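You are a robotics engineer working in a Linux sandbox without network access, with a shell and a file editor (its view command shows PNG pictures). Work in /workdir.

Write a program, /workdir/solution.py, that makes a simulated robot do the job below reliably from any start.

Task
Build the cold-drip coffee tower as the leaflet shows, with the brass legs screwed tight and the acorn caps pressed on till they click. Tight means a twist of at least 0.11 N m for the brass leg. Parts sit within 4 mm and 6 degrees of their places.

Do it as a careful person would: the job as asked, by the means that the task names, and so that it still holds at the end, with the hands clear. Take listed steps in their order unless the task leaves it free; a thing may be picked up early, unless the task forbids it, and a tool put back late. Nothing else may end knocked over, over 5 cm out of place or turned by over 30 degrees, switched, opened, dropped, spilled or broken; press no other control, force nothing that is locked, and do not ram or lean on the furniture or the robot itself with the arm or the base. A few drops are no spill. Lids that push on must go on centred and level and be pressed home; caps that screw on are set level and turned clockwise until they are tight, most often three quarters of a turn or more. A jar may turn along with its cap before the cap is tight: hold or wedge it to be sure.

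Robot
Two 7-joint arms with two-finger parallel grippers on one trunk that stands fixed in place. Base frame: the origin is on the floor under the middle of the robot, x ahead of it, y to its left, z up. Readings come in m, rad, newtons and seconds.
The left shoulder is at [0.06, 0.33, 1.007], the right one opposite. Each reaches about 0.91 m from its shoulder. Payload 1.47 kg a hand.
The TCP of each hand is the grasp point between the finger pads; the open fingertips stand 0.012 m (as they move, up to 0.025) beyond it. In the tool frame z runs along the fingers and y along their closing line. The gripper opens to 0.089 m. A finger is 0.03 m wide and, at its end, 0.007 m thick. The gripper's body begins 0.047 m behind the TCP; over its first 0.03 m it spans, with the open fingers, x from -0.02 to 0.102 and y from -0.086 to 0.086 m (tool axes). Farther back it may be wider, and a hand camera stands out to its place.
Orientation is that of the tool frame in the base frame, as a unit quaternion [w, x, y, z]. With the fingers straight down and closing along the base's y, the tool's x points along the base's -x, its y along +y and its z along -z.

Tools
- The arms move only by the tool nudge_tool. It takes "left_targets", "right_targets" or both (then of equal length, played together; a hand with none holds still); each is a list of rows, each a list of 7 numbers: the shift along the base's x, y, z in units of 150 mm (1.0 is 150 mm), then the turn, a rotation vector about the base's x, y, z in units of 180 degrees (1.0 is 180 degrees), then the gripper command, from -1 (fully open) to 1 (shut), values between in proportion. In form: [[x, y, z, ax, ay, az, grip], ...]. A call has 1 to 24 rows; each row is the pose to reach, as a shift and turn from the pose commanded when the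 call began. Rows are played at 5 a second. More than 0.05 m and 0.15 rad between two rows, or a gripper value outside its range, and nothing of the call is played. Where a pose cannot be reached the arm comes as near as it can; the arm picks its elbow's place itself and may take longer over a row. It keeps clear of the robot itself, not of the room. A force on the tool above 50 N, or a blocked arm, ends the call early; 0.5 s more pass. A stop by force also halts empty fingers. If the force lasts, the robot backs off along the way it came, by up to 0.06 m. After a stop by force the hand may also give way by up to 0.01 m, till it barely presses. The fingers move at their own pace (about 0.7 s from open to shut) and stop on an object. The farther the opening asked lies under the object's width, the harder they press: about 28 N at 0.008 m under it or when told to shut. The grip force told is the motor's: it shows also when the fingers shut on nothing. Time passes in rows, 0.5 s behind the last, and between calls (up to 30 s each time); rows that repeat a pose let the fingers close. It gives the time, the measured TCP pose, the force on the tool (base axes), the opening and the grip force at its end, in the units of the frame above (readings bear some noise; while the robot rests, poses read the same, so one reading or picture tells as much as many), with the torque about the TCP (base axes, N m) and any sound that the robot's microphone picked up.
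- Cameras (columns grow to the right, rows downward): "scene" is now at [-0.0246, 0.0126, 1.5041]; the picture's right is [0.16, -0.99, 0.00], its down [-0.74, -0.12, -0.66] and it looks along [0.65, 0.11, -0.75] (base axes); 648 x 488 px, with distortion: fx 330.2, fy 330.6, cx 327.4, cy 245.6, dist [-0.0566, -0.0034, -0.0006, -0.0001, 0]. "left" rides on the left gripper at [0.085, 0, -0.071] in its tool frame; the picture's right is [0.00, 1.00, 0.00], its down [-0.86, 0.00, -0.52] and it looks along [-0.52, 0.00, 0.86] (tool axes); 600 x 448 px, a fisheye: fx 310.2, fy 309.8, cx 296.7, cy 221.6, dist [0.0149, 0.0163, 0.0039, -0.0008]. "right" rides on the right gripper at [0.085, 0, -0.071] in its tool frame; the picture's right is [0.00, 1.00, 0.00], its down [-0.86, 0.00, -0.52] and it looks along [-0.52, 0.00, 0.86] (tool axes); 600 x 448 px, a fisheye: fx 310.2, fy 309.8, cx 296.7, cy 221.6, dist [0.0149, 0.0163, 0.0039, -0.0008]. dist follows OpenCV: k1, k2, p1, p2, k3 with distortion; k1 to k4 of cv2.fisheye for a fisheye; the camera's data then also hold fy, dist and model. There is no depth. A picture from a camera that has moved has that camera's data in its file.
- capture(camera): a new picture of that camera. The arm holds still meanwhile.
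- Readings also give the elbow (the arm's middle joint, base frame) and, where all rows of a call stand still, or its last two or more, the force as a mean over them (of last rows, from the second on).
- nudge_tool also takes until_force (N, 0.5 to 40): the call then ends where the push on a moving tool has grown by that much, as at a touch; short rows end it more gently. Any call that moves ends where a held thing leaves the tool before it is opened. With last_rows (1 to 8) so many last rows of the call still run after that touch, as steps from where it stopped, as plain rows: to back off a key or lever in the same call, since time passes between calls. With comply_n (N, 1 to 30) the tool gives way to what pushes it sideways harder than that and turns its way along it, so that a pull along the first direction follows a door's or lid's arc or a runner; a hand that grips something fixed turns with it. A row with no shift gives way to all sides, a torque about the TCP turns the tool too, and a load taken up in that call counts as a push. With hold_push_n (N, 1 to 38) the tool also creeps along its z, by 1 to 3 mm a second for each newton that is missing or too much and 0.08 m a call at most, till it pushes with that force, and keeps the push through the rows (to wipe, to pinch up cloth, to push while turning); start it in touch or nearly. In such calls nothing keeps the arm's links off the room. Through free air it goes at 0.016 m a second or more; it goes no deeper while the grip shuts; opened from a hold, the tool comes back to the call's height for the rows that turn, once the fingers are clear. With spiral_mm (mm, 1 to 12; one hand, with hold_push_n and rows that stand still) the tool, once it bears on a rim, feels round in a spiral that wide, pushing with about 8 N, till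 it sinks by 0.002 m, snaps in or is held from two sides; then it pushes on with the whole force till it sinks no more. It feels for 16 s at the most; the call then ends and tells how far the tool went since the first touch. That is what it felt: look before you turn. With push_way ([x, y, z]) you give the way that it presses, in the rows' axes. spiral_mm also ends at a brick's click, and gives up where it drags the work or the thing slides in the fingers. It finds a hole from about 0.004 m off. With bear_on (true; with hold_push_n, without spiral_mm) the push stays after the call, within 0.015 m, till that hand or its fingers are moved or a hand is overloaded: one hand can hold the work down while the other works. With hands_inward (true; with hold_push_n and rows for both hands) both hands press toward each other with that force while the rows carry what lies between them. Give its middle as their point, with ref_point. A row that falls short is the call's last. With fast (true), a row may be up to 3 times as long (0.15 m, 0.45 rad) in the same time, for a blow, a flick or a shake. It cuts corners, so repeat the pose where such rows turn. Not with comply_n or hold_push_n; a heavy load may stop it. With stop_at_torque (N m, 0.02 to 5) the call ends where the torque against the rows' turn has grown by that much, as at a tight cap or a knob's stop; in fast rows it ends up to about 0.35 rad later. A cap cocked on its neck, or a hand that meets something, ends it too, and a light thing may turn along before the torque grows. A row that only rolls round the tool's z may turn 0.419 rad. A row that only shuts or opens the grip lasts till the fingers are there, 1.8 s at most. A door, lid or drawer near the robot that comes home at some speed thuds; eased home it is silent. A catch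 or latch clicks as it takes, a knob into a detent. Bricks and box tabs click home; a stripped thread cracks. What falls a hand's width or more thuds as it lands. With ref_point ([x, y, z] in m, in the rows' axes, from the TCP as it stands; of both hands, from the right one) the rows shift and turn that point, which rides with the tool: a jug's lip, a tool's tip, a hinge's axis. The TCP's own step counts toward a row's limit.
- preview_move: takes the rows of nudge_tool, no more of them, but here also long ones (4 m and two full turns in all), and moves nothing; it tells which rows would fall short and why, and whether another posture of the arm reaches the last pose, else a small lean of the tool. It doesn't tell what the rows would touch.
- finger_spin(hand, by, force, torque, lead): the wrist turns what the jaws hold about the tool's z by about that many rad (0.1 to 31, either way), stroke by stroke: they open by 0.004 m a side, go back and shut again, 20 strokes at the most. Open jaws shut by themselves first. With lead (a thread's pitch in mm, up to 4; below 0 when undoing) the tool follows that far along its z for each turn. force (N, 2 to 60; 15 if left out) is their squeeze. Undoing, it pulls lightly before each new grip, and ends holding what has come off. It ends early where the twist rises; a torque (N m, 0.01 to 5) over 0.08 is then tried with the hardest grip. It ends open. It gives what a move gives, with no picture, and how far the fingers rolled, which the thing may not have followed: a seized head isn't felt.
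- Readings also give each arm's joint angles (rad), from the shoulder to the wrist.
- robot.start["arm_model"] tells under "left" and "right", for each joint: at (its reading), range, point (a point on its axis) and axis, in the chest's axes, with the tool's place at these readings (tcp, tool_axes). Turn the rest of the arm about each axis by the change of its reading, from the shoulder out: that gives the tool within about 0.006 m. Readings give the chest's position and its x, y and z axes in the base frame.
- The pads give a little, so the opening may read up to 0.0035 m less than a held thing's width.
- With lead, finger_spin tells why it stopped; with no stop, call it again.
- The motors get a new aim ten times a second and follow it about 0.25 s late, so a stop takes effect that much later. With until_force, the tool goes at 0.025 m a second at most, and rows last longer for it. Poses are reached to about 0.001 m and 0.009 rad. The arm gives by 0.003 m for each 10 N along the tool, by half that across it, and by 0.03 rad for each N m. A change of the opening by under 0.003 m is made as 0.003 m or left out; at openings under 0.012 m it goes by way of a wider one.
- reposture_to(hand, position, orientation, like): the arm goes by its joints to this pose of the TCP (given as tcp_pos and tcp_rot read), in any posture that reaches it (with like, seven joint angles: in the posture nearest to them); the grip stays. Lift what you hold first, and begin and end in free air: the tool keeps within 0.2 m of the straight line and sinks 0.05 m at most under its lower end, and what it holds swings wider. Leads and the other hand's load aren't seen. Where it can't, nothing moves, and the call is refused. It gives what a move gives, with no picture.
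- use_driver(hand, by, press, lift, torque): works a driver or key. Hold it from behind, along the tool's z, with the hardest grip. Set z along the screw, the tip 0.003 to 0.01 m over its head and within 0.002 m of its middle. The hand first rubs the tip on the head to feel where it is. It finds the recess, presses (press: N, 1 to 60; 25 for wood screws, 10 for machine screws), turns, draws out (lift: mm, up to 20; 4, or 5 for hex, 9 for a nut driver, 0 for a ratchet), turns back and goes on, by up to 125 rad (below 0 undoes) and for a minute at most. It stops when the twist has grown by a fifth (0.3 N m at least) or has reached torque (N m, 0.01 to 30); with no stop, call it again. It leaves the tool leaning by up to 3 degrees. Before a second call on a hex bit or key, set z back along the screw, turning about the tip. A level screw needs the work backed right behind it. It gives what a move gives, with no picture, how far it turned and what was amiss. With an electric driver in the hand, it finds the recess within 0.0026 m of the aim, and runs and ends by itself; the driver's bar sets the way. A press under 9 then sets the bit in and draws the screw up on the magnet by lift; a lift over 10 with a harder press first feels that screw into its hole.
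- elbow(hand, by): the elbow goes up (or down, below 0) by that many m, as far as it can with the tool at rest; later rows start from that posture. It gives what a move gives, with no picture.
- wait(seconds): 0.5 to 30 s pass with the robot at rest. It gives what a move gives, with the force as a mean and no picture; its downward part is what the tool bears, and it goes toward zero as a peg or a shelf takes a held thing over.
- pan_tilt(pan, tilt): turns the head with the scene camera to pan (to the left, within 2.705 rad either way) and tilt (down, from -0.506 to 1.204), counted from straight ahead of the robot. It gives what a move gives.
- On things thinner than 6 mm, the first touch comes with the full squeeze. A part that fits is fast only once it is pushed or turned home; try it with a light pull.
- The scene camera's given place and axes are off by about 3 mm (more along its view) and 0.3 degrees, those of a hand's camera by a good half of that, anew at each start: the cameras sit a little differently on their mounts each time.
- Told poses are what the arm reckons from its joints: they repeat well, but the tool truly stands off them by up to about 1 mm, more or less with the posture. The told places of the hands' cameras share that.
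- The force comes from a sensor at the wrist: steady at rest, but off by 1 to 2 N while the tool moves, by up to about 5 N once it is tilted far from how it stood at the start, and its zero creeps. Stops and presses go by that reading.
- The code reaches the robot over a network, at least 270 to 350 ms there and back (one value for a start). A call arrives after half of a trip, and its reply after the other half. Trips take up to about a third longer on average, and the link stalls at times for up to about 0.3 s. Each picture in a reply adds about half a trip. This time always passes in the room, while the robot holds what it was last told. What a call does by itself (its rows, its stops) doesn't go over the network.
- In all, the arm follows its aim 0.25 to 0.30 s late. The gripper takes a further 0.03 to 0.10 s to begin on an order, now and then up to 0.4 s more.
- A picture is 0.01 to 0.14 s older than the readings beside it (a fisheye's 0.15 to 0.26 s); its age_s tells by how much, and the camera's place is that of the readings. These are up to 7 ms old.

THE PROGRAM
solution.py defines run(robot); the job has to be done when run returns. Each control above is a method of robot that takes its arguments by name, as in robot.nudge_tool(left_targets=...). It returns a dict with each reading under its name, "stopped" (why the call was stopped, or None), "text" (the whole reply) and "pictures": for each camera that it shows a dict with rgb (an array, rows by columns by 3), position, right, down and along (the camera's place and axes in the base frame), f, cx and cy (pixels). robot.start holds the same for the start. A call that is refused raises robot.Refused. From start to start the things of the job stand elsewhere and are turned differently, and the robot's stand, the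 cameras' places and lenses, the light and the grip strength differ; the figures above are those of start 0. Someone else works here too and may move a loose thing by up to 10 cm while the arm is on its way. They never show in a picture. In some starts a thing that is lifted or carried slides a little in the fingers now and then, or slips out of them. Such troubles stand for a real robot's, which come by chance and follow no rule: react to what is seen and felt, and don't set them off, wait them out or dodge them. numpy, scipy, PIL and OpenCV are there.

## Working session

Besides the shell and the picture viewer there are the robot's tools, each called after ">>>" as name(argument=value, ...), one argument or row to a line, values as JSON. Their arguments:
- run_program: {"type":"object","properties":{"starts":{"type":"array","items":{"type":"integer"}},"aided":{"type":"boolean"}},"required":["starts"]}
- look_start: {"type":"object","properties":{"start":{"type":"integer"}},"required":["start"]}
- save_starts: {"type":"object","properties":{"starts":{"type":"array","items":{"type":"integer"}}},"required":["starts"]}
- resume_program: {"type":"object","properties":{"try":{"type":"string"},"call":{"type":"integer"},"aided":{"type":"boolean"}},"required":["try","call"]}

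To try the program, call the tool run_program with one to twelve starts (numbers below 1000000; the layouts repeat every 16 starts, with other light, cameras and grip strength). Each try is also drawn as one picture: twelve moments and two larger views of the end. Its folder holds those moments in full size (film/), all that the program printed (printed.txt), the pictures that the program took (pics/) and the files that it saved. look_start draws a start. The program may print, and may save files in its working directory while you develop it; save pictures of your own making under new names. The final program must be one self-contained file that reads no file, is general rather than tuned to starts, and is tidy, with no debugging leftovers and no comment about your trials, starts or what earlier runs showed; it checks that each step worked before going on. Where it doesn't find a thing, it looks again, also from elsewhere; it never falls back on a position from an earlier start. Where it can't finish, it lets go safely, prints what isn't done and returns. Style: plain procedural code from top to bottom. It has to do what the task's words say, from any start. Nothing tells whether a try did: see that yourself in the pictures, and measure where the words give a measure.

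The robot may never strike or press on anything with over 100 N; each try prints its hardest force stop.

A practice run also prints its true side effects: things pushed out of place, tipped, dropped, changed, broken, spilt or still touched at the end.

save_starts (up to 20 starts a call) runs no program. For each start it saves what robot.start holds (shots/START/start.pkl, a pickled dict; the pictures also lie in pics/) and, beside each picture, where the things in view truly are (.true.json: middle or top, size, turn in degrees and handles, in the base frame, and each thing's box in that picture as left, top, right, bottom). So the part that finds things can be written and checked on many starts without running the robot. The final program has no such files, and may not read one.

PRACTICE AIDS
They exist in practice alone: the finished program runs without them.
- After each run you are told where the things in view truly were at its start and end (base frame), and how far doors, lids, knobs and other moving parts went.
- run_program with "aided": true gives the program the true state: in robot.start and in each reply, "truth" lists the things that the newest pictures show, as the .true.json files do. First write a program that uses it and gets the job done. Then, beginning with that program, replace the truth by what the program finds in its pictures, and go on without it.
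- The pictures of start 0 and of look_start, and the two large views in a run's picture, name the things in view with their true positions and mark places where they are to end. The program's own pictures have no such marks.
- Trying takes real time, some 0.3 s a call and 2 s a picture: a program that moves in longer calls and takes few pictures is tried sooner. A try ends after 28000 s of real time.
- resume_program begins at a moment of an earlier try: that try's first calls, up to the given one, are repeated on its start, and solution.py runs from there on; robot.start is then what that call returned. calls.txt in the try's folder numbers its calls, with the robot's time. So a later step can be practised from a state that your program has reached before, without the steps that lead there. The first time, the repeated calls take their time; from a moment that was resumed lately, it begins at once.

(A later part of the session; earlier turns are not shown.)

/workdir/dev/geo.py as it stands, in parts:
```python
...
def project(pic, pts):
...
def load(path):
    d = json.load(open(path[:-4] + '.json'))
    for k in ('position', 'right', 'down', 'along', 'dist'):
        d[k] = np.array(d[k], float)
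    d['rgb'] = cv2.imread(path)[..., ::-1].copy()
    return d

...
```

```bash
cd /workdir; grep -E "^(left|right) to|after wait|reach|cap" runs/004_start0/printed.txt | cut -c1-200|head -45; python3 -c "
import cv2,glob,numpy as np
fs=sorted(glob.glob('runs/004_start0/pics/*_left.png'))[1:]
print(fs)
ims=[cv2.imread(f)[::-1,::-1] for f in fs]
ims=[ims[i] for i in (1,2,3,6,7,9,11,12,5)]
cv2.imwrite('v/a.png',np.vstack([np.hstack(ims[i*3:i*3+3]) for i in range(3)]))
fs=sorted(glob.glob('runs/004_start0/pics/*_right.png'))[1:]
print(fs)
ims=[cv2.imread(f)[::-1,::-1] for f in fs]
cv2.imwrite('v/b.png',np.vstack([np.hstack(ims[:3]),np.hstack(ims[3:])]))
"
```

```text
right to [ 0.35 -0.35  1.1 ] err [ 0.5  1.1 -0.2] [0. 0. 0.] J [0.948, -0.848, -0.595, 2.183, -0.438, 1.698, -2.677] t 2.3
left to [0.5  0.3  1.05] err [ 0.8  0.4 -0.4] [-0.11  0.11 -0.11] J [0.564, -0.143, -0.464, 1.943, -0.063, 1.33, -3.025] t 3.9
left to [0.5  0.3  1.05] err [-0.1  0.2 -0.3] [0.   0.16 0.16] J [0.438, -0.138, -0.344, 1.944, -0.047, 1.328, -1.461] t 7.2
left to [0.5  0.3  1.05] err [-0.1 -0.1 -0.4] [-0.11  0.23  0.23] J [0.323, -0.133, -0.239, 1.943, -0.03, 1.33, 0.087] t 10.4
left to [0.58  0.106 0.88 ] err [ 1.1 -0.4  0.8] [0.15 0.15 0.09] J [0.476, 0.204, -0.066, 2.274, 0.026, 0.166, -0.009] t 12.7
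   after wait [0.5801, 0.1059, 0.8797]
left to [0.6   0.106 0.84 ] err [ 0.6 -0.3  0. ] [ 0.15  0.03 -0.02] J [0.456, 0.346, -0.049, 2.217, 0.113, 0.08, -0.098] t 15.5
   after wait [0.6001, 0.1059, 0.8397]
left to [0.57  0.106 0.84 ] err [ 0.2 -0.6  0.3] [ 0.23  0.12 -0.05] J [0.326, 0.424, 0.122, 2.503, 0.096, -0.682, -0.093] t 18.6
   after wait [0.5704, 0.1064, 0.8397]
left to [0.53  0.106 0.82 ] err [0.4 0.1 0.2] [ 0.28 -0.01  0.04] J [0.326, 0.745, 0.166, 2.545, 0.091, -1.347, -0.11] t 21.8
   after wait [0.5303, 0.106, 0.8198]
left to [0.5   0.106 1.   ] err [ 0.6  0.6 -0.9] [-0.22  0.05 -0.06] J [0.4, 0.216, 0.305, 1.714, 2.653, -0.876, -2.206] t 26.9
   after wait [0.5005, 0.1066, 0.9991]
left to [0.5  0.47 1.  ] err [ 0.6 -0.9  0.3] [ 0.03  0.05 -0.11] J [-1.546, 0.942, 1.909, 1.986, 1.997, -1.161, -2.532] t 33.1
   after wait [0.5007, 0.4692, 1.0002]
left to [0.5  0.47 0.86] err [ 0.8  0.7 -0.4] [-0.11  0.05 -0.03] J [-1.541, 0.944, 1.627, 2.272, 1.707, -0.85, -2.281] t 37.3
   after wait [0.5008, 0.4705, 0.8597]
left to [0.66 0.44 0.86] err [ 0.5  0.2 -0.2] [-0.19  0.27 -0.17] J [-0.908, 1.115, 1.367, 1.522, 1.754, -0.991, -2.506] t 40.8
   after wait [0.6606, 0.44, 0.8599]
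left to [0.5  0.47 0.86] err [ 0.8 -0.6 -0.2] [-0.08  0.05 -0.14] J [-1.541, 0.92, 1.62, 2.274, 1.723, -0.829, -2.283] t 44.9
   after wait [0.5008, 0.4696, 0.8598]
left to [0.4  0.47 0.85] err [ 0.8 -1.   0.2] [-0.   -0.16  0.  ] J [-2.868, 0.401, 2.159, 2.918, 2.335, 0.552, -3.06] t 49.1
   after wait [0.401, 0.4691, 0.8501]
left to [0.4  0.47 1.  ] err [ 0.7 -0.1 -0.5] [-0.   -0.06  0.  ] J [-2.822, 0.977, 2.505, 2.78, 2.149, -0.199, -2.655] t 53.3
   after wait [0.4007, 0.4699, 0.9995]
left to [0.42 0.33 0.95] err [-2.9 28.  10.1] [-1.07  0.35 -1.33] J [-3.061, 0.742, 2.955, 2.871, 2.896, 0.087, -3.03] t 57.5
['left hand out of reach, approached as far as the arm can: row 4 (row 4: joint 1, 7 at its end (1 is at the shoulder); short by 0.03 m and 0.017 rad)']
   after wait [0.4171, 0.358, 0.96]
left to [0.4  0.39 0.88] err [  5.7 -12.   30. ] [0.37 4.1  5.74] J [-2.937, 0.733, 2.459, 3.037, 2.316, 0.419, -2.969] t 60.5
["left hand out of reach, approached as far as the arm can: row 2 (row 2: the arm would meet the robot's body; short by 0.004 m and 0.017 rad)"]
   after wait [0.4059, 0.3785, 0.9102]
left to [0.4  0.47 1.05] err [ 0.   0.6 -0.4] [0.19 0.27 0.17] J [-2.049, 0.815, 2.234, 2.131, 2.337, -1.126, -2.737] t 64.5
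   after wait [0.4001, 0.4704, 1.05]
right to [ 0.45 -0.3   1.05] err [-0.4 -0.6  0.5] [0. 0. 0.] J [1.155, -0.515, -0.859, 2.091, -0.386, 1.415, -2.716] t 68.6
right to [ 0.45 -0.3   1.05] err [-0.3 -0.6  0.1] [-0.    0.16 -0.16] J [0.829, -0.384, -0.63, 2.101, -0.227, 1.361, -1.286] t 71.8
right to [ 0.45 -0.3   1.05] err [-0.1 -0.3  0.1] [ 0.12 -0.11 -0.  ] J [0.532, -0.328, -0.389, 2.108, -0.126, 1.339, 0.18] t 75.1
right to [ 0.45 -0.22  0.88] err [-0.5 -0.1 -0.1] [-0.03  0.16  0.11] J [0.283, -0.283, -0.061, 2.789, -0.688, 0.19, 0.867] t 77.1
right to [ 0.46 -0.21  0.82] err [ 0.1 -0.7  0.6] [ 0.14 -0.06 -0.08] J [-0.024, 0.0, 0.175, 2.635, -1.461, 0.072, 1.593] t 78.8
right to [ 0.42 -0.24  0.86] err [0.7 0.1 0.1] [-0.06 -0.06  0.1 ] J [0.185, -0.33, 0.213, 2.964, -2.597, 0.623, 2.927] t 81.9
right to [ 0.5  -0.25  0.92] err [-0.1  0.3 -0.2] [-0.06 -0.06  0.1 ] J [0.117, -0.26, 0.099, 2.684, -2.686, 0.408, 2.838] t 84.5
right to [ 0.6  -0.23  0.9 ] err [-0.1  0.  -0.1] [ 0.21 -0.19 -0.15] J [0.105, 0.119, 0.079, 2.286, -2.587, 0.304, 2.702] t 87.2
right to [ 0.4 -0.3  1.1] err [-0.9  1.3 -1.4] [0.22 0.05 0.53] J [0.541, -0.922, -0.274, 2.527, -0.417, 1.056, 0.433] t 90.4
right hand would fall short: row 1 (row 1: the arm is stretched; short by 0.017 m and 0.0 rad; no clear posture reaches the last pose from here; it does with the tool turned by [0.332, -0.367, 0.175] 
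['runs/004_start0/pics/009_left.png', 'runs/004_start0/pics/012_left.png', 'runs/004_start0/pics/016_left.png', 'runs/004_start0/pics/019_left.png', 'runs/004_start0/pics/023_left.png', 'runs/004_start0/pics/027_left.png', 'runs/004_start0/pics/031_left.png', 'runs/004_start0/pics/034_left.png', 'runs/004_start0/pics/038_left.png', 'runs/004_start0/pics/042_left.png', 'runs/004_start0/pics/045_left.png', 'runs/004_start0/pics/049_left.png', 'runs/004_start0/pics/052_left.png', 'runs/004_start0/pics/056_left.png']
['runs/004_start0/pics/063_right.png', 'runs/004_start0/pics/065_right.png', 'runs/004_start0/pics/067_right.png', 'runs/004_start0/pics/070_right.png', 'runs/004_start0/pics/073_right.png', 'runs/004_start0/pics/075_right.png']
```

View /workdir/v/a.png

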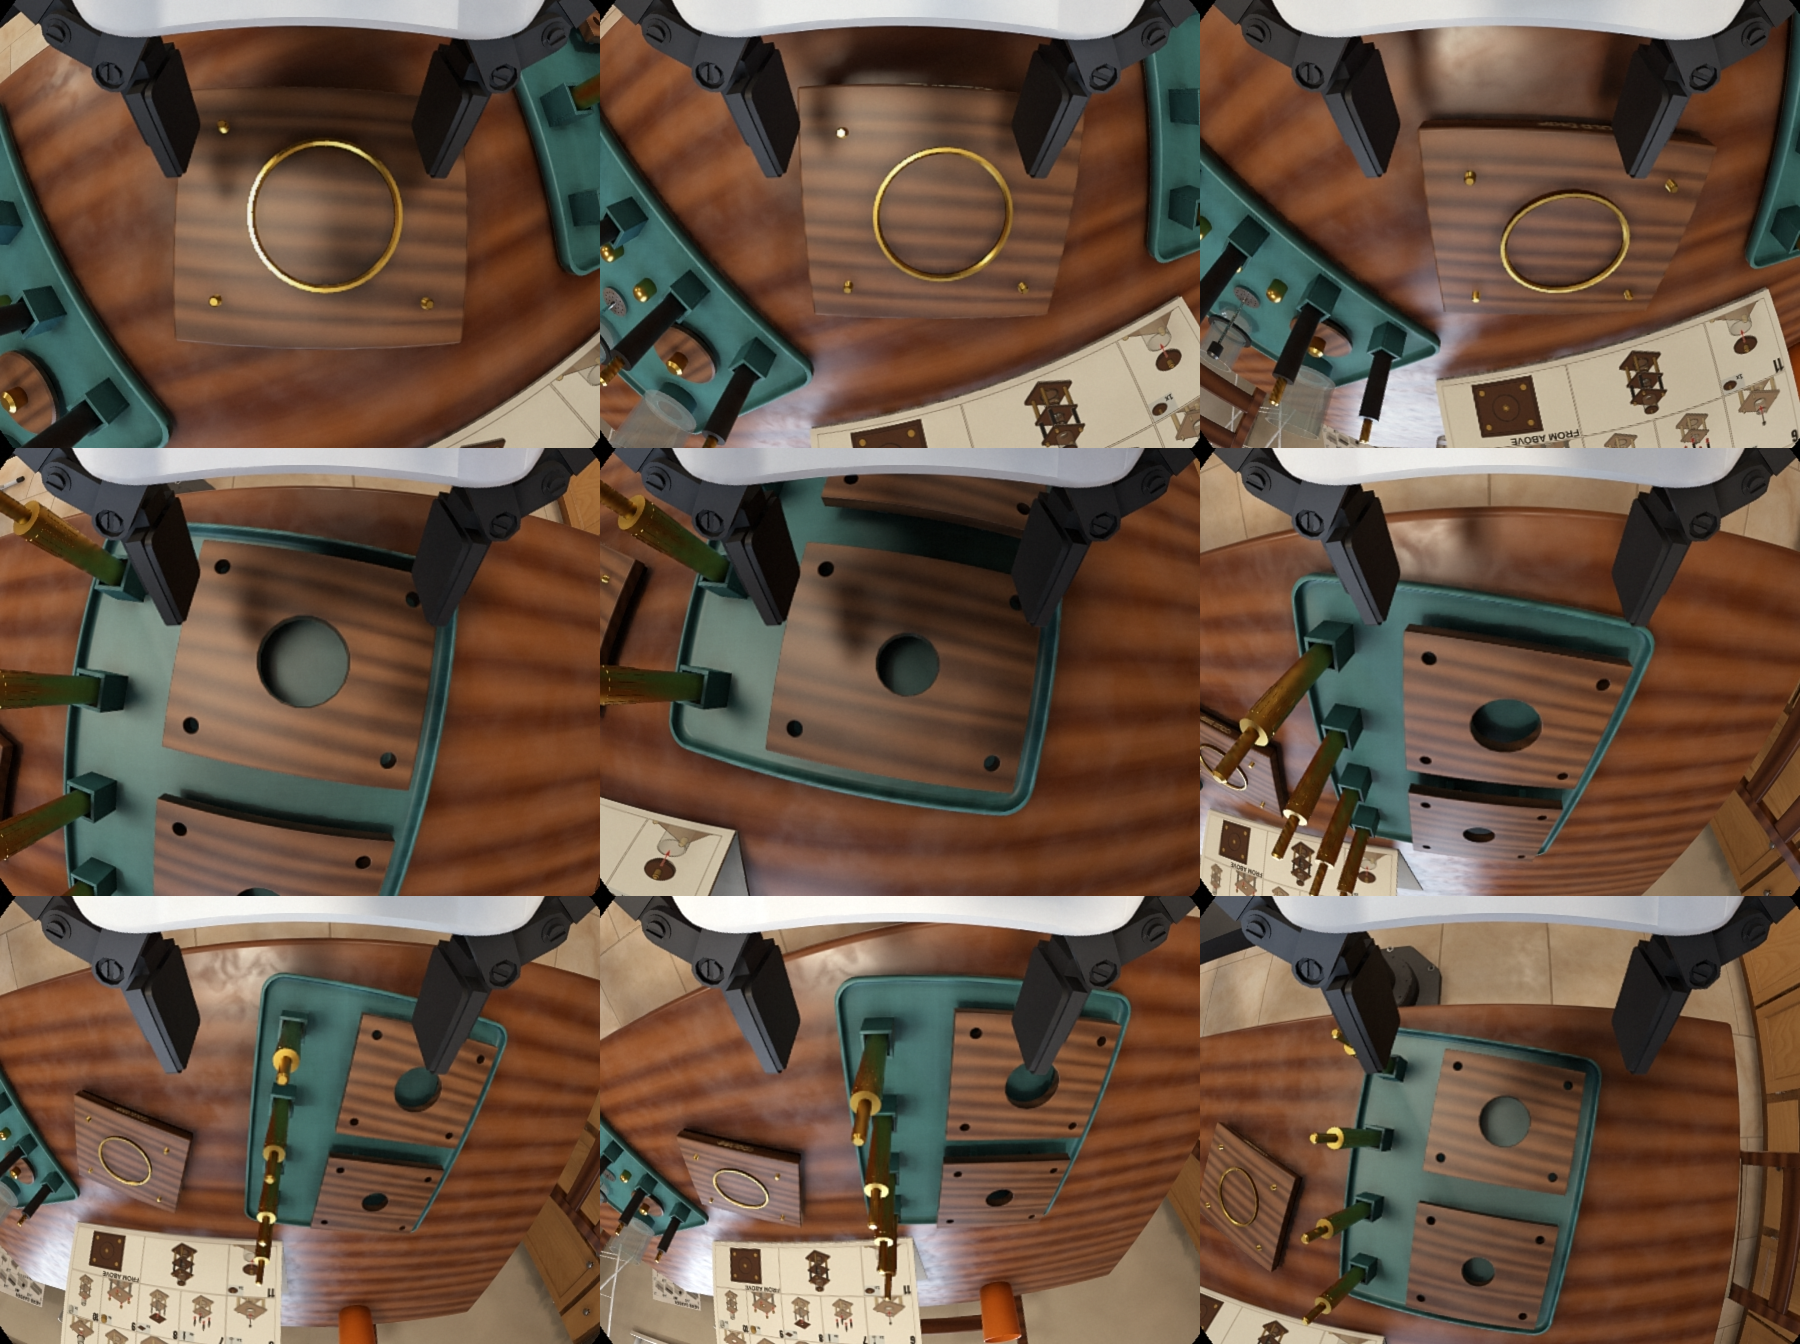

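```bash
cd /workdir/dev; cat >> geo.py <<'E'

def ortho(pic, centre, yaw, half, res):
    a = np.arange(-half[0], half[0] + 1e-9, res); b = np.arange(-half[1], half[1] + 1e-9, res)
    A, B = np.meshgrid(a, b)
    c, s = np.cos(yaw), np.sin(yaw)
    P = np.stack([centre[0] + c * A - s * B, centre[1] + s * A + c * B, np.full_like(A, centre[2])], -1)
    uv = project(pic, P).astype(np.float32)
    return cv2.remap(pic['rgb'], uv[..., 0], uv[..., 1], cv2.INTER_CUBIC)

def side(pic, foot, half, h0, h1, res):
    d = np.array(foot, float) - pic['position']; d[2] = 0; d /= np.linalg.norm(d)
    u = np.array([d[1], -d[0], 0])
    a = np.arange(-half, half + 1e-9, res); b = np.arange(h1, h0 - 1e-9, -res)
    A, B = np.meshgrid(a, b)
    P = np.array(foot) + A[..., None] * u + B[..., None] * np.array([0, 0, 1.])
    uv = project(pic, P).astype(np.float32)
    return cv2.remap(pic['rgb'], uv[..., 0], uv[..., 1], cv2.INTER_CUBIC)
E
cat > m1.py <<'E'
from geo import *
import glob
R='../runs/004_start0/pics/'
def grid(im,n):
    im=im.copy(); h,w=im.shape[:2]
    for x in range(w//2%n,w,n): im[::4,x]=(0,255,255) if x!=w//2 else (255,0,0)
    for y in range(h//2%n,h,n): im[y,::4]=(0,255,255) if y!=h//2 else (255,0,0)
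    return im
a=ortho(load(R+'016_left.png'),[0.63,0.106,0.779],np.radians(-114),(0.1,0.09),0.00025)
b=ortho(load(R+'031_left.png'),[0.526,0.47,0.791],np.radians(-100),(0.1,0.09),0.00025)
c=ortho(load(R+'034_left.png'),[0.688,0.442,0.791],np.radians(-100),(0.1,0.09),0.00025)
d=ortho(load(R+'019_left.png'),[0.63,0.106,0.779],np.radians(-114),(0.1,0.09),0.00025)
cv2.imwrite('../v/a.png',np.vstack([np.hstack([grid(a,40),grid(d,40)]),np.hstack([grid(b,40),grid(c,40)])])[...,::-1])
E
python3 m1.py
```

```text
(no output)
```

View /workdir/v/a.png

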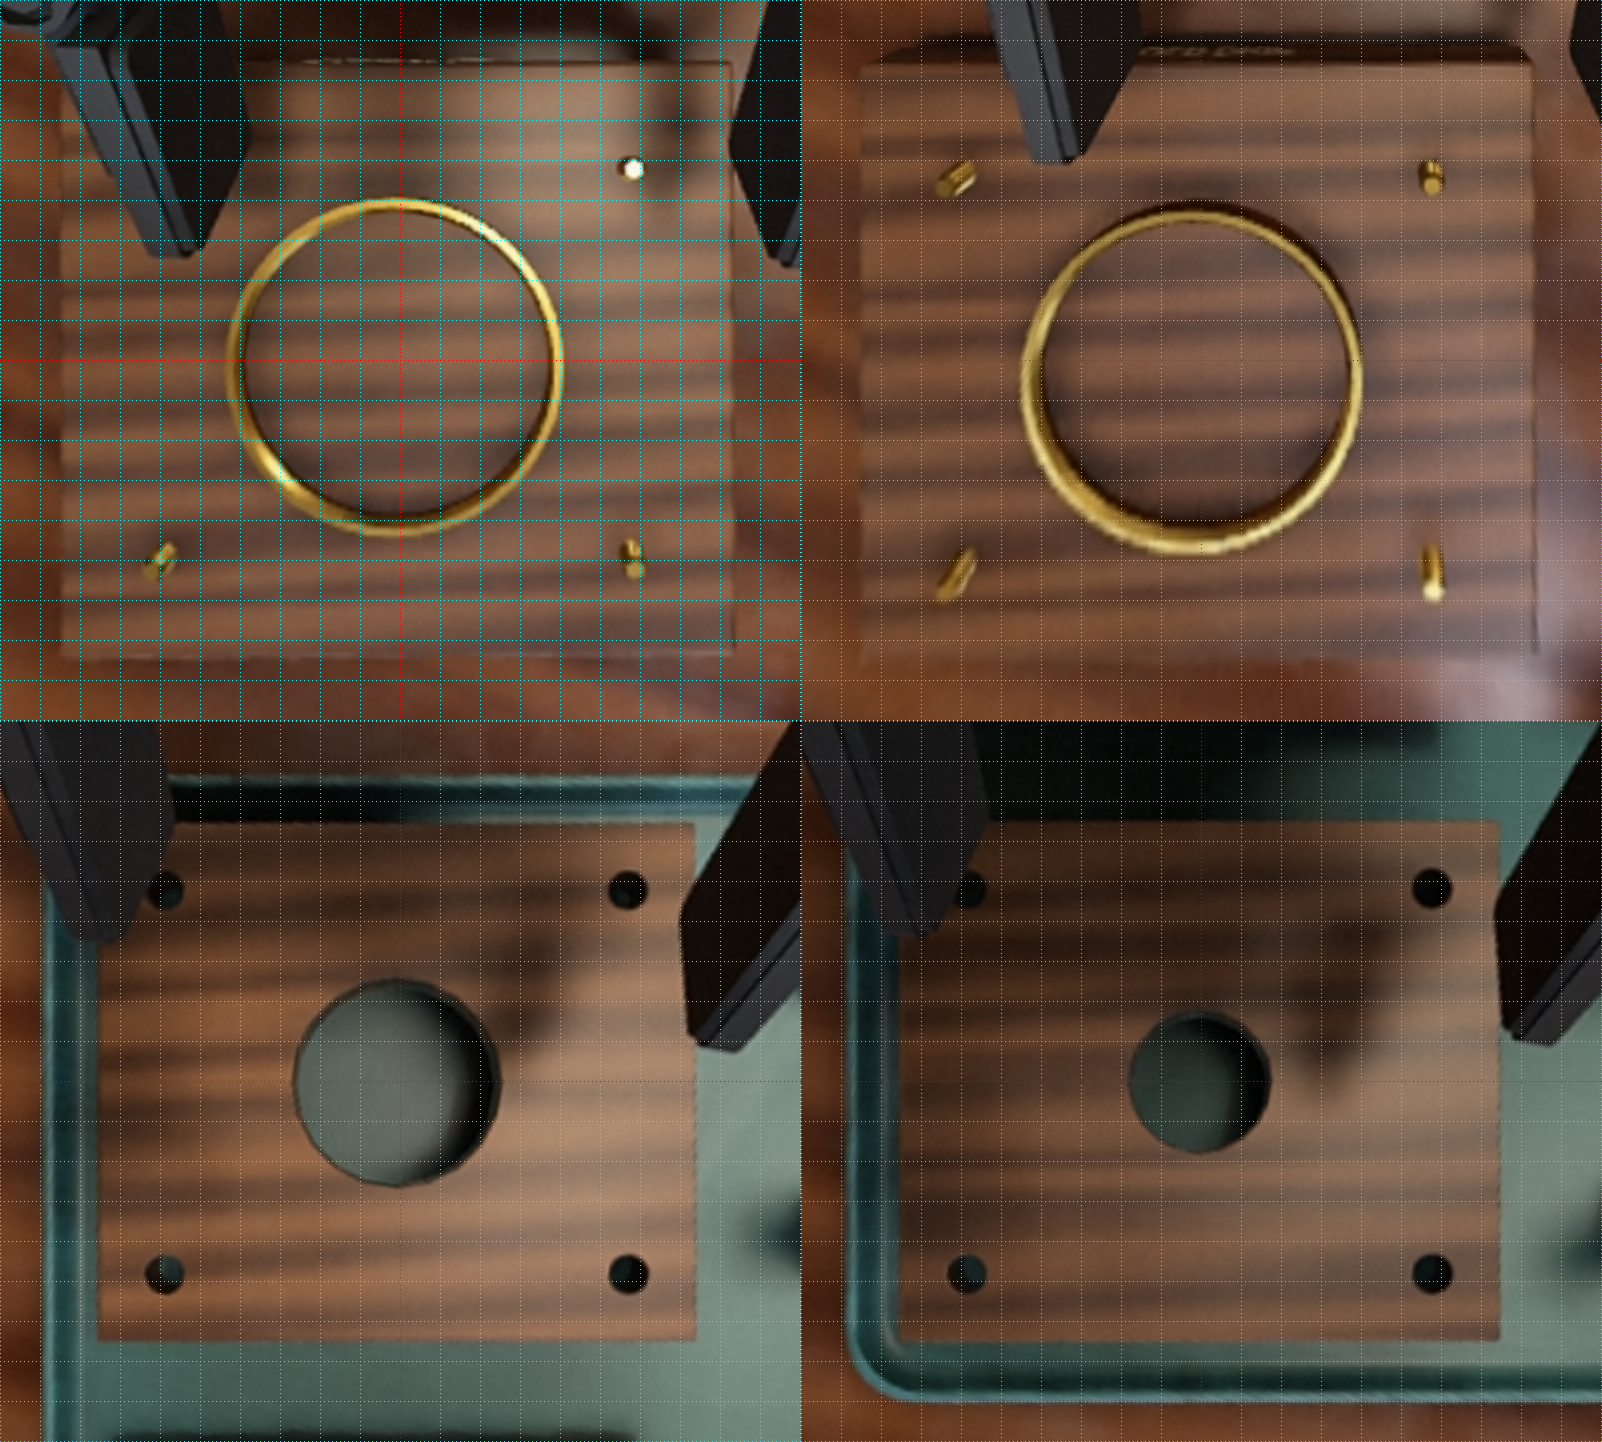

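View /workdir/v/b.png

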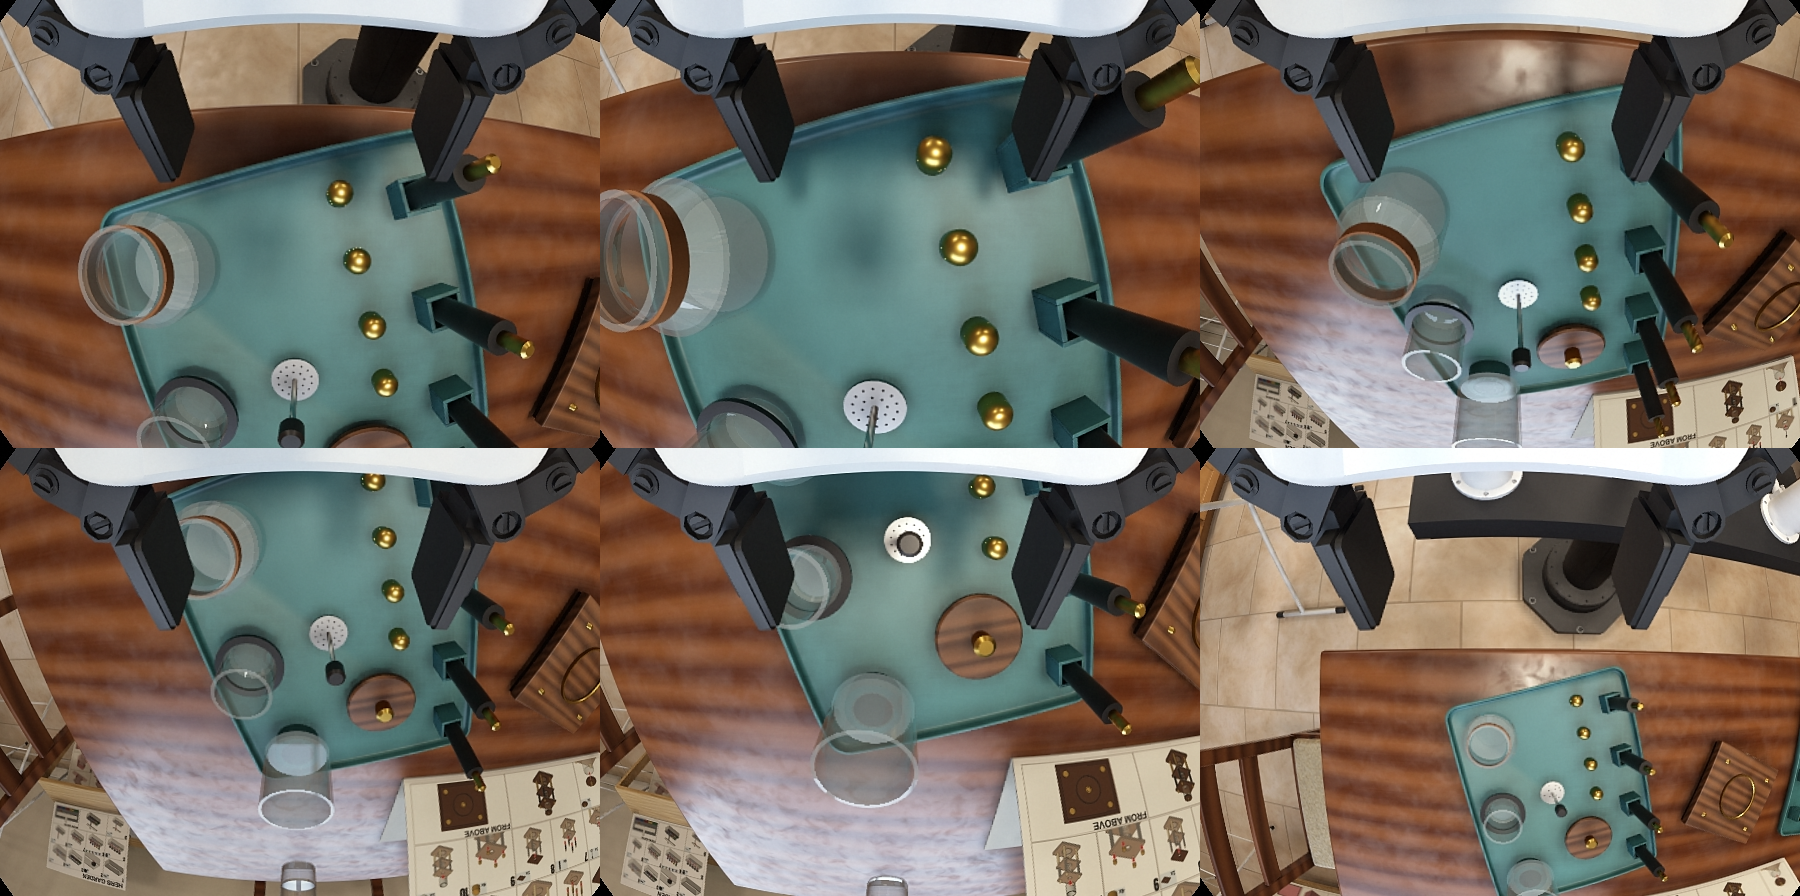

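```bash
cd /workdir/dev; cat > m2.py <<'E'
from geo import *
R='../runs/004_start0/pics/'; Q='../runs/002_start0/pics/'
def grid(im,n):
    im=im.copy(); h,w=im.shape[:2]
    for x in range(w//2%n,w,n): im[::5,x]=(0,255,255) if x!=w//2 else (255,0,0)
    for k,y in enumerate(range(h-1,0,-n)):
        im[y,::5]=(0,255,255)
        cv2.putText(im,str(750+10*k),(0,y-2),0,0.35,(255,255,255))
    return im
L=[(R+'042_left.png',[0.466,0.343],0.025),(R+'042_left.png',[0.544,0.329],0.025),(R+'019_left.png',[0.614,-0.106],0.025),(R+'067_right.png',[0.537,-0.125],0.025),(R+'067_right.png',[0.617,-0.299],0.04),(R+'067_right.png',[0.592,-0.227],0.025),(R+'067_right.png',[0.669,-0.168],0.042)]
L2=[(Q+'036_right.png',[0.508,-0.316],0.045),(Q+'039_right.png',[0.617,-0.299],0.04),(Q+'041_right.png',[0.73,-0.257],0.045),(R+'070_right.png',[0.73,-0.257],0.045),(Q+'036_right.png',[0.592,-0.227],0.025)]
a=np.hstack([grid(side(load(f),p+[0],h,0.75,0.915,0.00025),40) for f,p,h in L])
b=np.hstack([grid(side(load(f),p+[0],h,0.75,0.885,0.00025),40) for f,p,h in L2])
w=max(a.shape[1],b.shape[1])
cv2.imwrite('../v/a.png',np.vstack([np.pad(x,((0,0),(0,w-x.shape[1]),(0,0))) for x in (a,b)])[...,::-1])
E
python3 m2.py
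```

```text
(no output)
```

View /workdir/v/a.png

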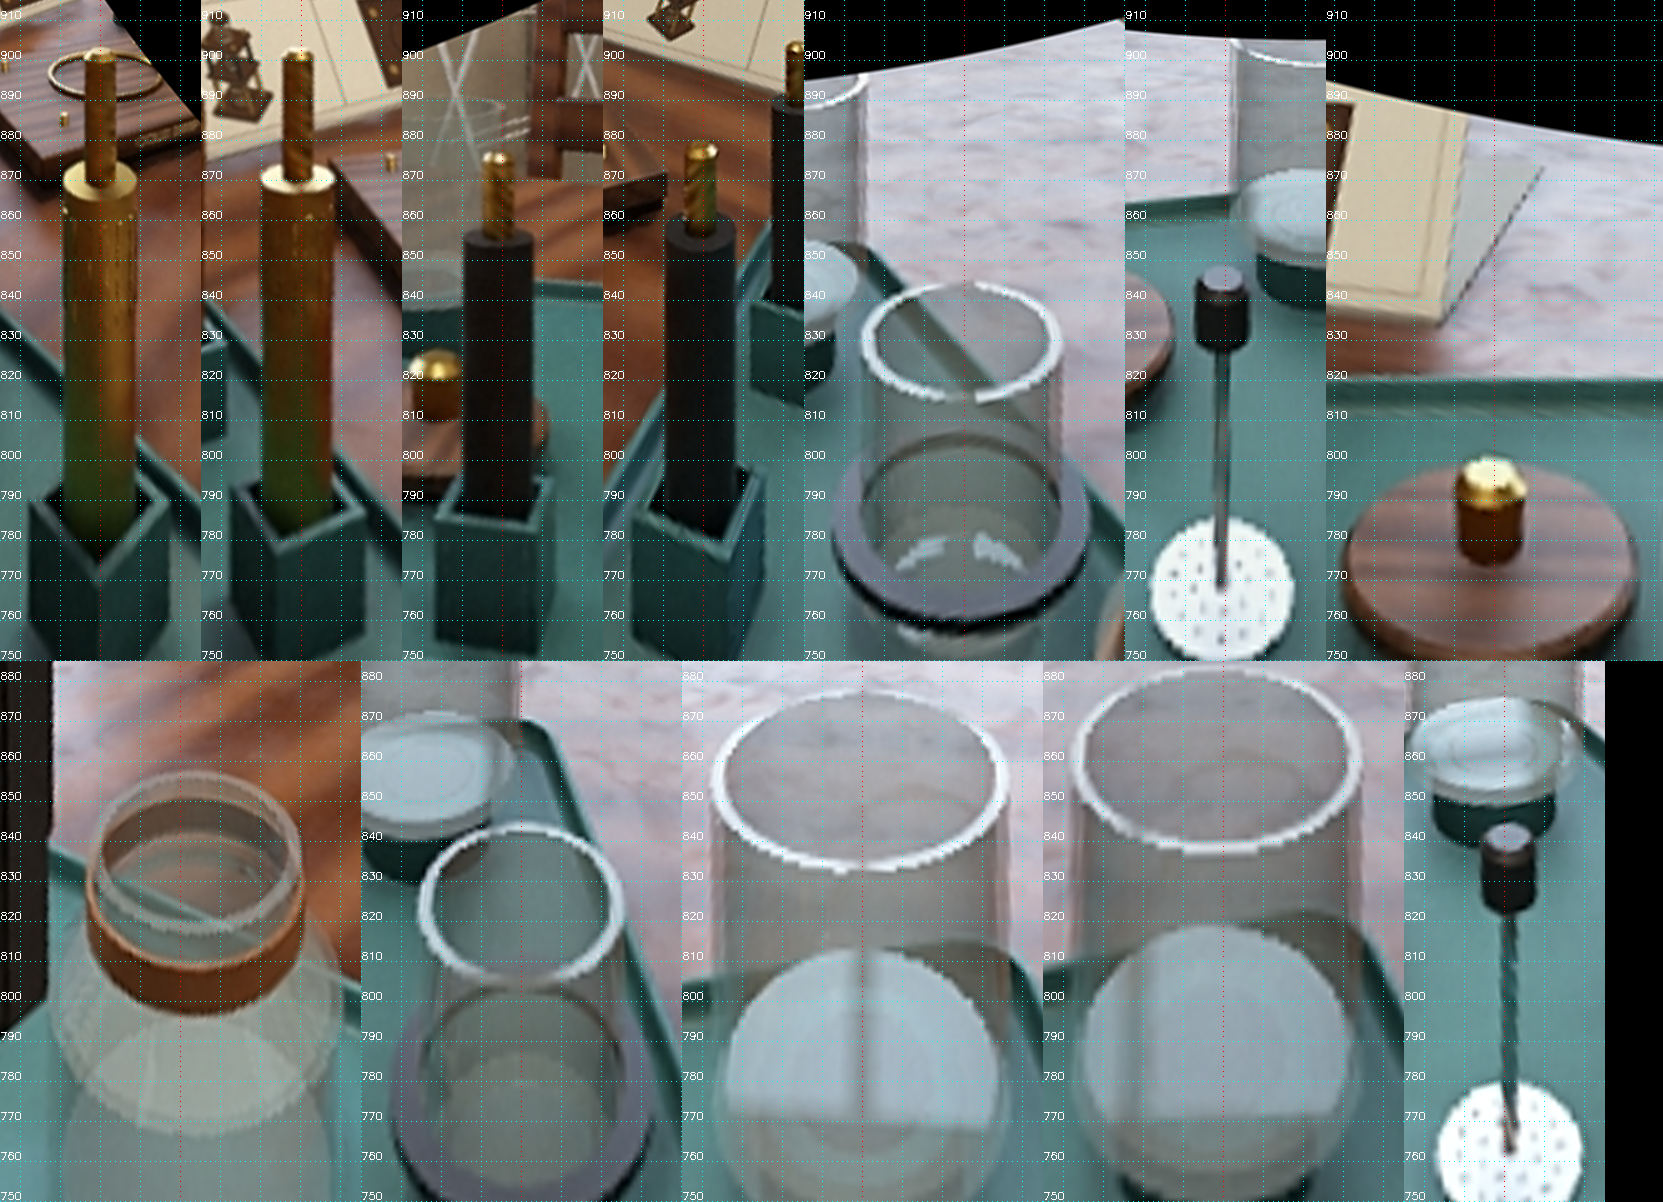

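```bash
cd /workdir/dev; cat > m3.py <<'E'
from geo import *
ims=[]
for i in range(16):
    p=load(f'../shots/{i}/pics/000_scene.png')
    im=ortho(p,[0.66,0.1,0.755],-np.pi/2,(0.55,0.33),0.0025)[::-1].copy()
    for x in (0.4,0.5,0.6): im[int((0.99-x)/0.0025),::3]=(255,255,0)
    cv2.putText(im,str(i),(5,20),0,0.7,(0,255,0),2)
    ims.append(im)
cv2.imwrite('../v/a.png',np.vstack([np.hstack(ims[i*4:i*4+4]) for i in range(4)])[...,::-1])
E
python3 m3.py
```

```text
(no output)
```

View /workdir/v/a.png

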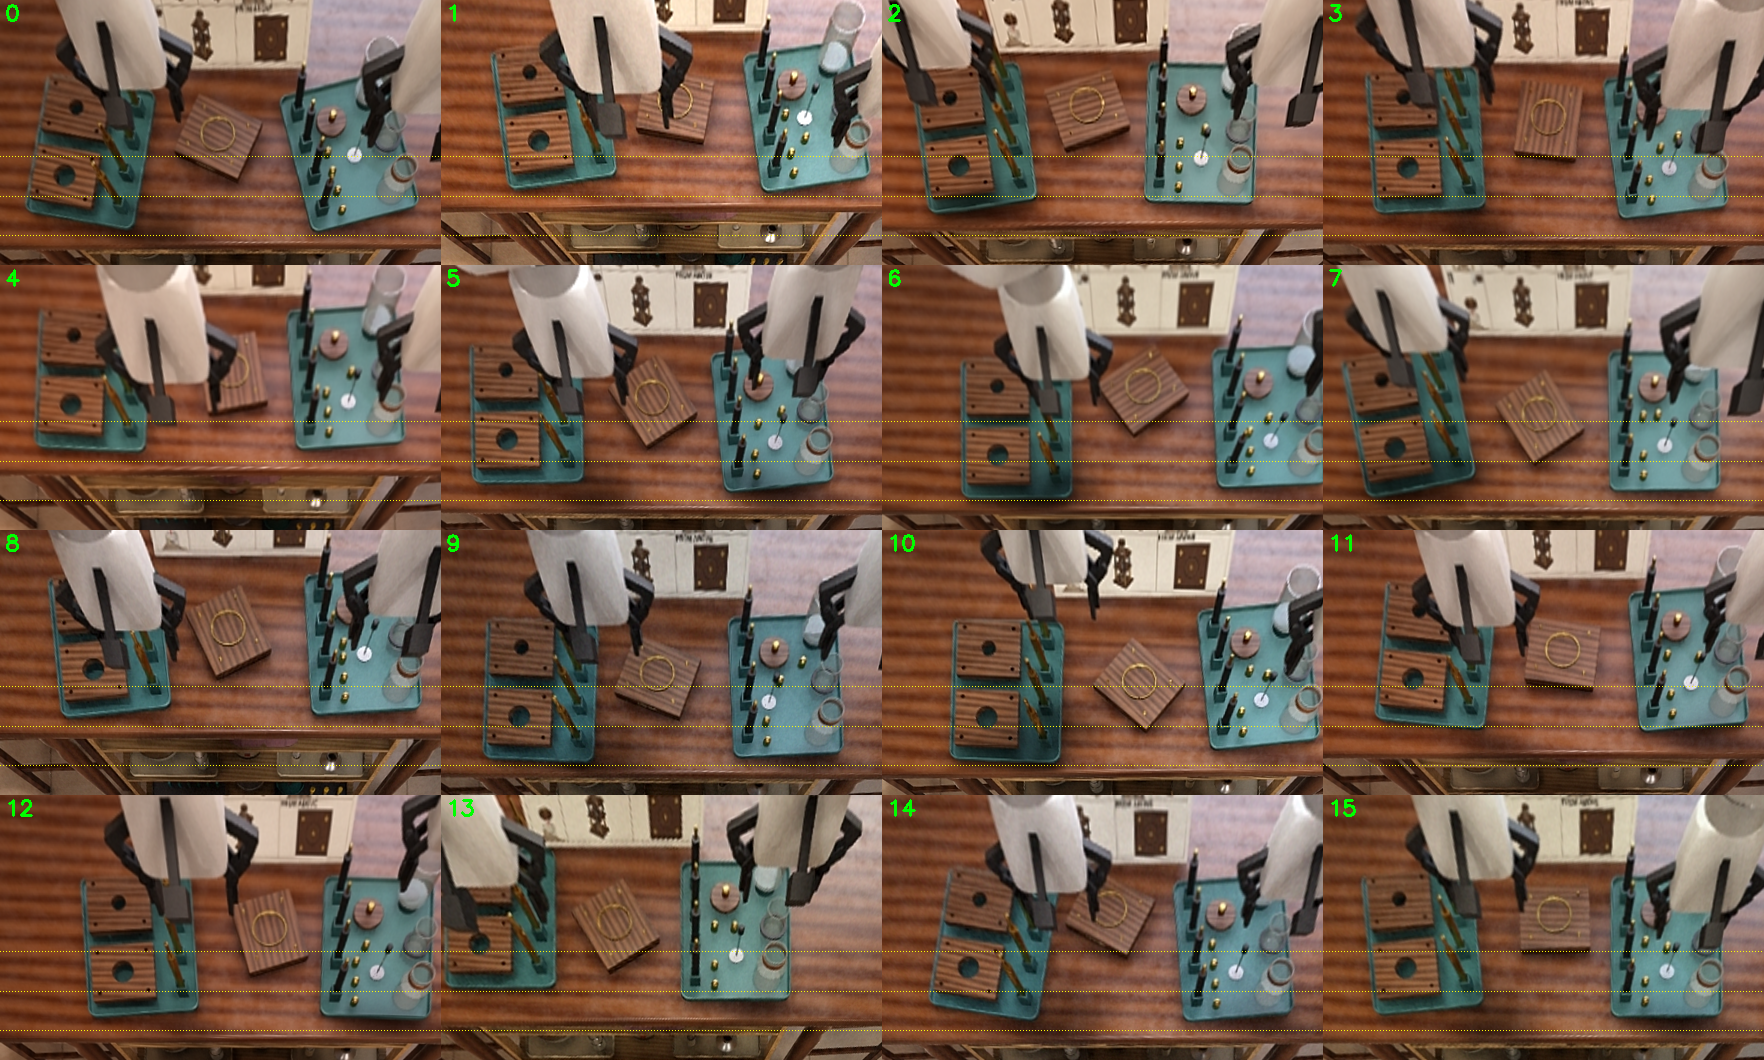

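```bash
cd /workdir; cat > dev/mot.py <<'E'
SHOULDER = {'left': np.array([0.06, 0.33, 1.007]), 'right': np.array([0.06, -0.33, 1.007])}
UP = np.array([0, 0, 1.0])
S = {}
def quat_rot(q):
    return Rot.from_quat([q[1], q[2], q[3], q[0]])
def aim(heading, tilt=0.0):
    return Rot.from_euler('z', heading) * Rot.from_euler('y', -tilt) * Rot.from_euler('x', np.pi)
def init(robot):
    S['robot'] = robot; S['r'] = robot.start; S['truth'] = {}
    S['grip'] = {h: 0.089 if robot.start[h + '_finger_gap'] > 0.087 else max(0, robot.start[h + '_finger_gap'] - 0.008) for h in SHOULDER}
def pos(h): return np.array(S['r'][h + '_tcp_pos'])
def rot(h): return quat_rot(S['r'][h + '_tcp_rot'])
def bearing(h, p): return np.arctan2(p[1] - SHOULDER[h][1], p[0] - SHOULDER[h][0])
def log(tag, h, r):
    extra = [l for l in r['text'].split('\n') if not l.startswith(('time', 'left_', 'right_', 'chest', 'head', 'left joints', 'right joints'))]
    print(f"{S['n']:3d} {r['time']:6.1f} {tag} {h[0]} p{np.round(np.array(r[h + '_tcp_pos'])*1000,1).tolist()} F{r[h + '_contact_force']} T{r[h + '_wrist_torque']} gap{r[h + '_finger_gap']*1000:.1f} g{r[h + '_gripper_force']} J{np.round(r[h + '_joint angles'],1).tolist()}", r['stopped'] or '', extra or '')
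def call(name, h, **kw):
    r = getattr(S['robot'], name)(**kw); S['r'] = r; S['n'] = S.get('n', 0) + 1
    if name != 'capture': log(name[:5], h, r)
    return r
def go(h, p=None, R=None, gap=None, step=0.045, hold=0, turn=0.14, **kw):
    p0, R0 = pos(h), rot(h)
    p = p0 if p is None else np.array(p, float); R = R0 if R is None else R
    if gap is not None: S['grip'][h] = gap
    g = float(np.clip(1 - 2 * S['grip'][h] / 0.089, -1, 1))
    d = p - p0; w = (R * R0.inv()).as_rotvec()
    n = max(1, int(np.ceil(max(np.linalg.norm(d) / step, np.linalg.norm(w) / turn))))
    done = 0
    while done < n:
        m = min(24 - hold, n - done)
        rows = [list(d * (i + 1) / n / 0.15) + list(w * (i + 1) / n / np.pi) + [g] for i in range(m)]
        done += m
        if done == n: rows += [rows[-1]] * hold
        r = call('nudge_tool', h, **{h + '_targets': [[float(x) for x in row] for row in rows]}, **kw)
        if r['stopped']: break
    return r
def grip(h, gap, n=1):
    S['grip'][h] = gap
    return call('nudge_tool', h, **{h + '_targets': [[0, 0, 0, 0, 0, 0, float(np.clip(1 - 2 * gap / 0.089, -1, 1))]] * n})
def still(h, n, **kw):
    return call('nudge_tool', h, **{h + '_targets': [[0, 0, 0, 0, 0, 0, float(np.clip(1 - 2 * S['grip'][h] / 0.089, -1, 1))]] * n}, **kw)
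def shot(c):
    r = call('capture', 'left', camera=c)
    return r['pictures'][c]
def things(name, r=None):
    return [t for t in (r or S['r']).get('truth', []) if t['name'] == name]
def ext(gap):
    return 0.012 + np.sqrt(0.055 ** 2 - (gap / 2 - 0.009) ** 2) - 0.042
def flip():
    go('left', R=aim(-np.pi / 2)); go('left', [0.45, 0.3, 1.05], aim(0))
    go('right', R=aim(np.pi / 2)); go('right', [0.45, -0.35, 1.05], aim(0))
def studs(b):
    a = np.radians(b['yaw']); M = np.array([[np.cos(a), -np.sin(a)], [np.sin(a), np.cos(a)]])
    return [np.array(b['centre'][:2]) + M @ [sx * 0.058, sy * 0.048] for sx, sy in ((1, 1), (-1, 1), (-1, -1), (1, -1))]
E
cat dev/geo.py dev/mot.py > solution.py; cat >> solution.py <<'E'
def run(robot):
    init(robot); flip()
    shot('scene'); b = things('coffee tower base')[0]; legs = sorted(things('brass leg'), key=lambda t: t['centre'][0])
    c = np.array(b['centre'][:2]); h = 'left'
    R = aim(bearing(h, c))
    go(h, [*c, 1.0], R, gap=0.045)
    go(h, [*c, 0.777 + ext(0.045) + 0.012], R, hold=2)
    go(h, [*c, 0.777 + ext(0.045) - 0.004], R, step=0.002, until_force=3)
    still(h, 3)
    go(h, pos(h) + [-0.07, -0.02, 0], step=0.006, hold_push_n=12)
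    still(h, 3)
    go(h, pos(h) + [0, 0, 0.2])
    shot(h); b = things('coffee tower base')[0]; print(b)
    s = max(studs(b), key=lambda s: np.linalg.norm(s - SHOULDER[h][:2]))
    l = np.array(legs[0]['centre'][:2]); R = aim(bearing(h, l))
    go(h, [*l, 0.98], R, gap=0.04)
    go(h, [*l, 0.866], R, hold=2)
    shot(h)
    grip(h, 0.0); still(h, 3)
    go(h, [*l, 0.93], R, step=0.01); still(h, 3)
    shot(h)
    go(h, [*l, 1.03], R)
    R = aim(bearing(h, s))
    go(h, [*s, 1.03], R)
    go(h, [*s, 0.866 + 0.025 + 0.02], R, hold=2); shot(h)
    go(h, [*s, 0.866 + 0.025 + 0.004], R, hold=2); shot(h)
    go(h, [*s, 0.866 + 0.012], R, step=0.001, until_force=3)
    still(h, 3); shot(h)
    still(h, 3, hold_push_n=8, spiral_mm=3)
    still(h, 3); shot(h); print(things('brass leg'))
    call('finger_spin', h, hand=h, by=12, force=15, torque=0.16, lead=1.0)
    shot(h); print(things('brass leg'), things('coffee tower base'))
    call('finger_spin', h, hand=h, by=12, force=15, torque=0.16, lead=1.0)
    shot(h); print(things('brass leg'), things('coffee tower base'))
    grip(h, 0.04)
    go(h, pos(h) + [0, 0, 0.1])
E
```

```text
(no output)
```

>>> run_program(
  starts=[0],
  aided=true,
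)

```text
start 0: the program crashed; ended at 14 s after 5 calls; force stops 0; side effects: none; picture: runs/005_start0/film.png
truly, at the start (base frame, m): coffee tower base middle [0.63, 0.106, 0.77], turned -114.0 degrees; wide-hole shelf middle [0.526, 0.47, 0.785], turned -100.0 degrees; narrow-hole shelf middle [0.688, 0.442, 0.785], turned -100.0 degrees; black post middle [0.459, -0.145, 0.819], turned -76.0 degrees; black post middle [0.537, -0.125, 0.819], turned -76.0 degrees; black post middle [0.614, -0.106, 0.819], turned -76.0 degrees; black post middle [0.692, -0.086, 0.819], turned -76.0 degrees; cold brew carafe middle [0.508, -0.316, 0.801], turned -76.0 degrees; grounds cup middle [0.617, -0.299, 0.795], turned -76.0 degrees; stem filter middle [0.592, -0.227, 0.802], turned 55.0 degrees; drip tank middle [0.73, -0.257, 0.811], turned -76.0 degrees; drip tank lid middle [0.669, -0.168, 0.777], turned -76.0 degrees; brass leg middle [0.466, 0.343, 0.832], turned -100.0 degrees; brass leg middle [0.544, 0.329, 0.832], turned -100.0 degrees; brass leg middle [0.623, 0.315, 0.832], turned -100.0 degrees; brass leg middle [0.702, 0.302, 0.832], turned -100.0 degrees
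truly, at the end (base frame, m): coffee tower base middle [0.63, 0.106, 0.77], turned -114.0 degrees; wide-hole shelf middle [0.526, 0.47, 0.785], turned -100.0 degrees; narrow-hole shelf middle [0.688, 0.442, 0.785], turned -100.0 degrees; black post middle [0.459, -0.145, 0.819], turned -76.0 degrees; black post middle [0.537, -0.125, 0.819], turned -76.0 degrees; black post middle [0.614, -0.106, 0.819], turned -76.0 degrees; black post middle [0.692, -0.086, 0.819], turned -76.0 degrees; cold brew carafe middle [0.508, -0.316, 0.801], turned -76.0 degrees; grounds cup middle [0.617, -0.299, 0.795], turned -76.0 degrees; stem filter middle [0.592, -0.227, 0.802], turned 55.0 degrees; drip tank middle [0.73, -0.257, 0.811], turned -76.0 degrees; drip tank lid middle [0.669, -0.168, 0.777], turned -76.0 degrees; brass leg middle [0.466, 0.343, 0.832], turned -100.0 degrees; brass leg middle [0.544, 0.329, 0.832], turned -100.0 degrees; brass leg middle [0.623, 0.315, 0.832], turned -100.0 degrees; brass leg middle [0.702, 0.302, 0.832], turned -100.0 degrees
  1    3.1 nudge l p[425.6, 179.3, 1054.4] F[0.0, 0.1, 0.2] T[-0.01, -0.02, 0.01] gap88.8 g0.0 J[0.5, -0.3, -0.1, 2.1, -0.0, 1.3, -1.2]  
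  2    6.3 nudge l p[450.3, 300.3, 1050.6] F[-0.2, 0.0, 0.0] T[0.0, -0.04, 0.01] gap88.8 g0.0 J[0.2, -0.3, -0.1, 2.1, -0.0, 1.3, 0.1]  
  3    9.7 nudge r p[342.2, -188.9, 1105.7] F[0.2, 0.2, 0.0] T[-0.03, 0.03, 0.0] gap88.8 g0.1 J[0.7, -0.5, -0.2, 2.1, -0.1, 1.5, -1.0]  
  4   12.9 nudge r p[450.6, -350.5, 1049.7] F[0.2, -0.3, 0.8] T[0.06, 0.02, 0.02] gap88.8 g0.1 J[0.3, -0.3, -0.3, 2.1, -0.1, 1.3, 0.0]  
Traceback (most recent call last):
  File "solution.py", line 130, in run
    go(h, [*c, 1.0], R, gap=0.045)
    ~~^^^^^^^^^^^^^^^^^^^^^^^^^^^^
  File "solution.py", line 92, in go
    p0, R0 = pos(h), rot(h)
             ~~~^^^
  File "solution.py", line 81, in pos
    def pos(h): return np.array(S['r'][h + '_tcp_pos'])
                                ~~~~~~^^^^^^^^^^^^^^^^
KeyError: 'left_tcp_pos'
```

```bash
cd /workdir; sed -i "s/r = getattr(S\['robot'\], name)(\*\*kw); S\['r'\] = r;/r = getattr(S['robot'], name)(**kw); S['r'] = {**S['r'], **r};/" dev/mot.py solution.py; grep -n "getattr" solution.py
```

```text
88:    r = getattr(S['robot'], name)(**kw); S['r'] = {**S['r'], **r}; S['n'] = S.get('n', 0) + 1
```

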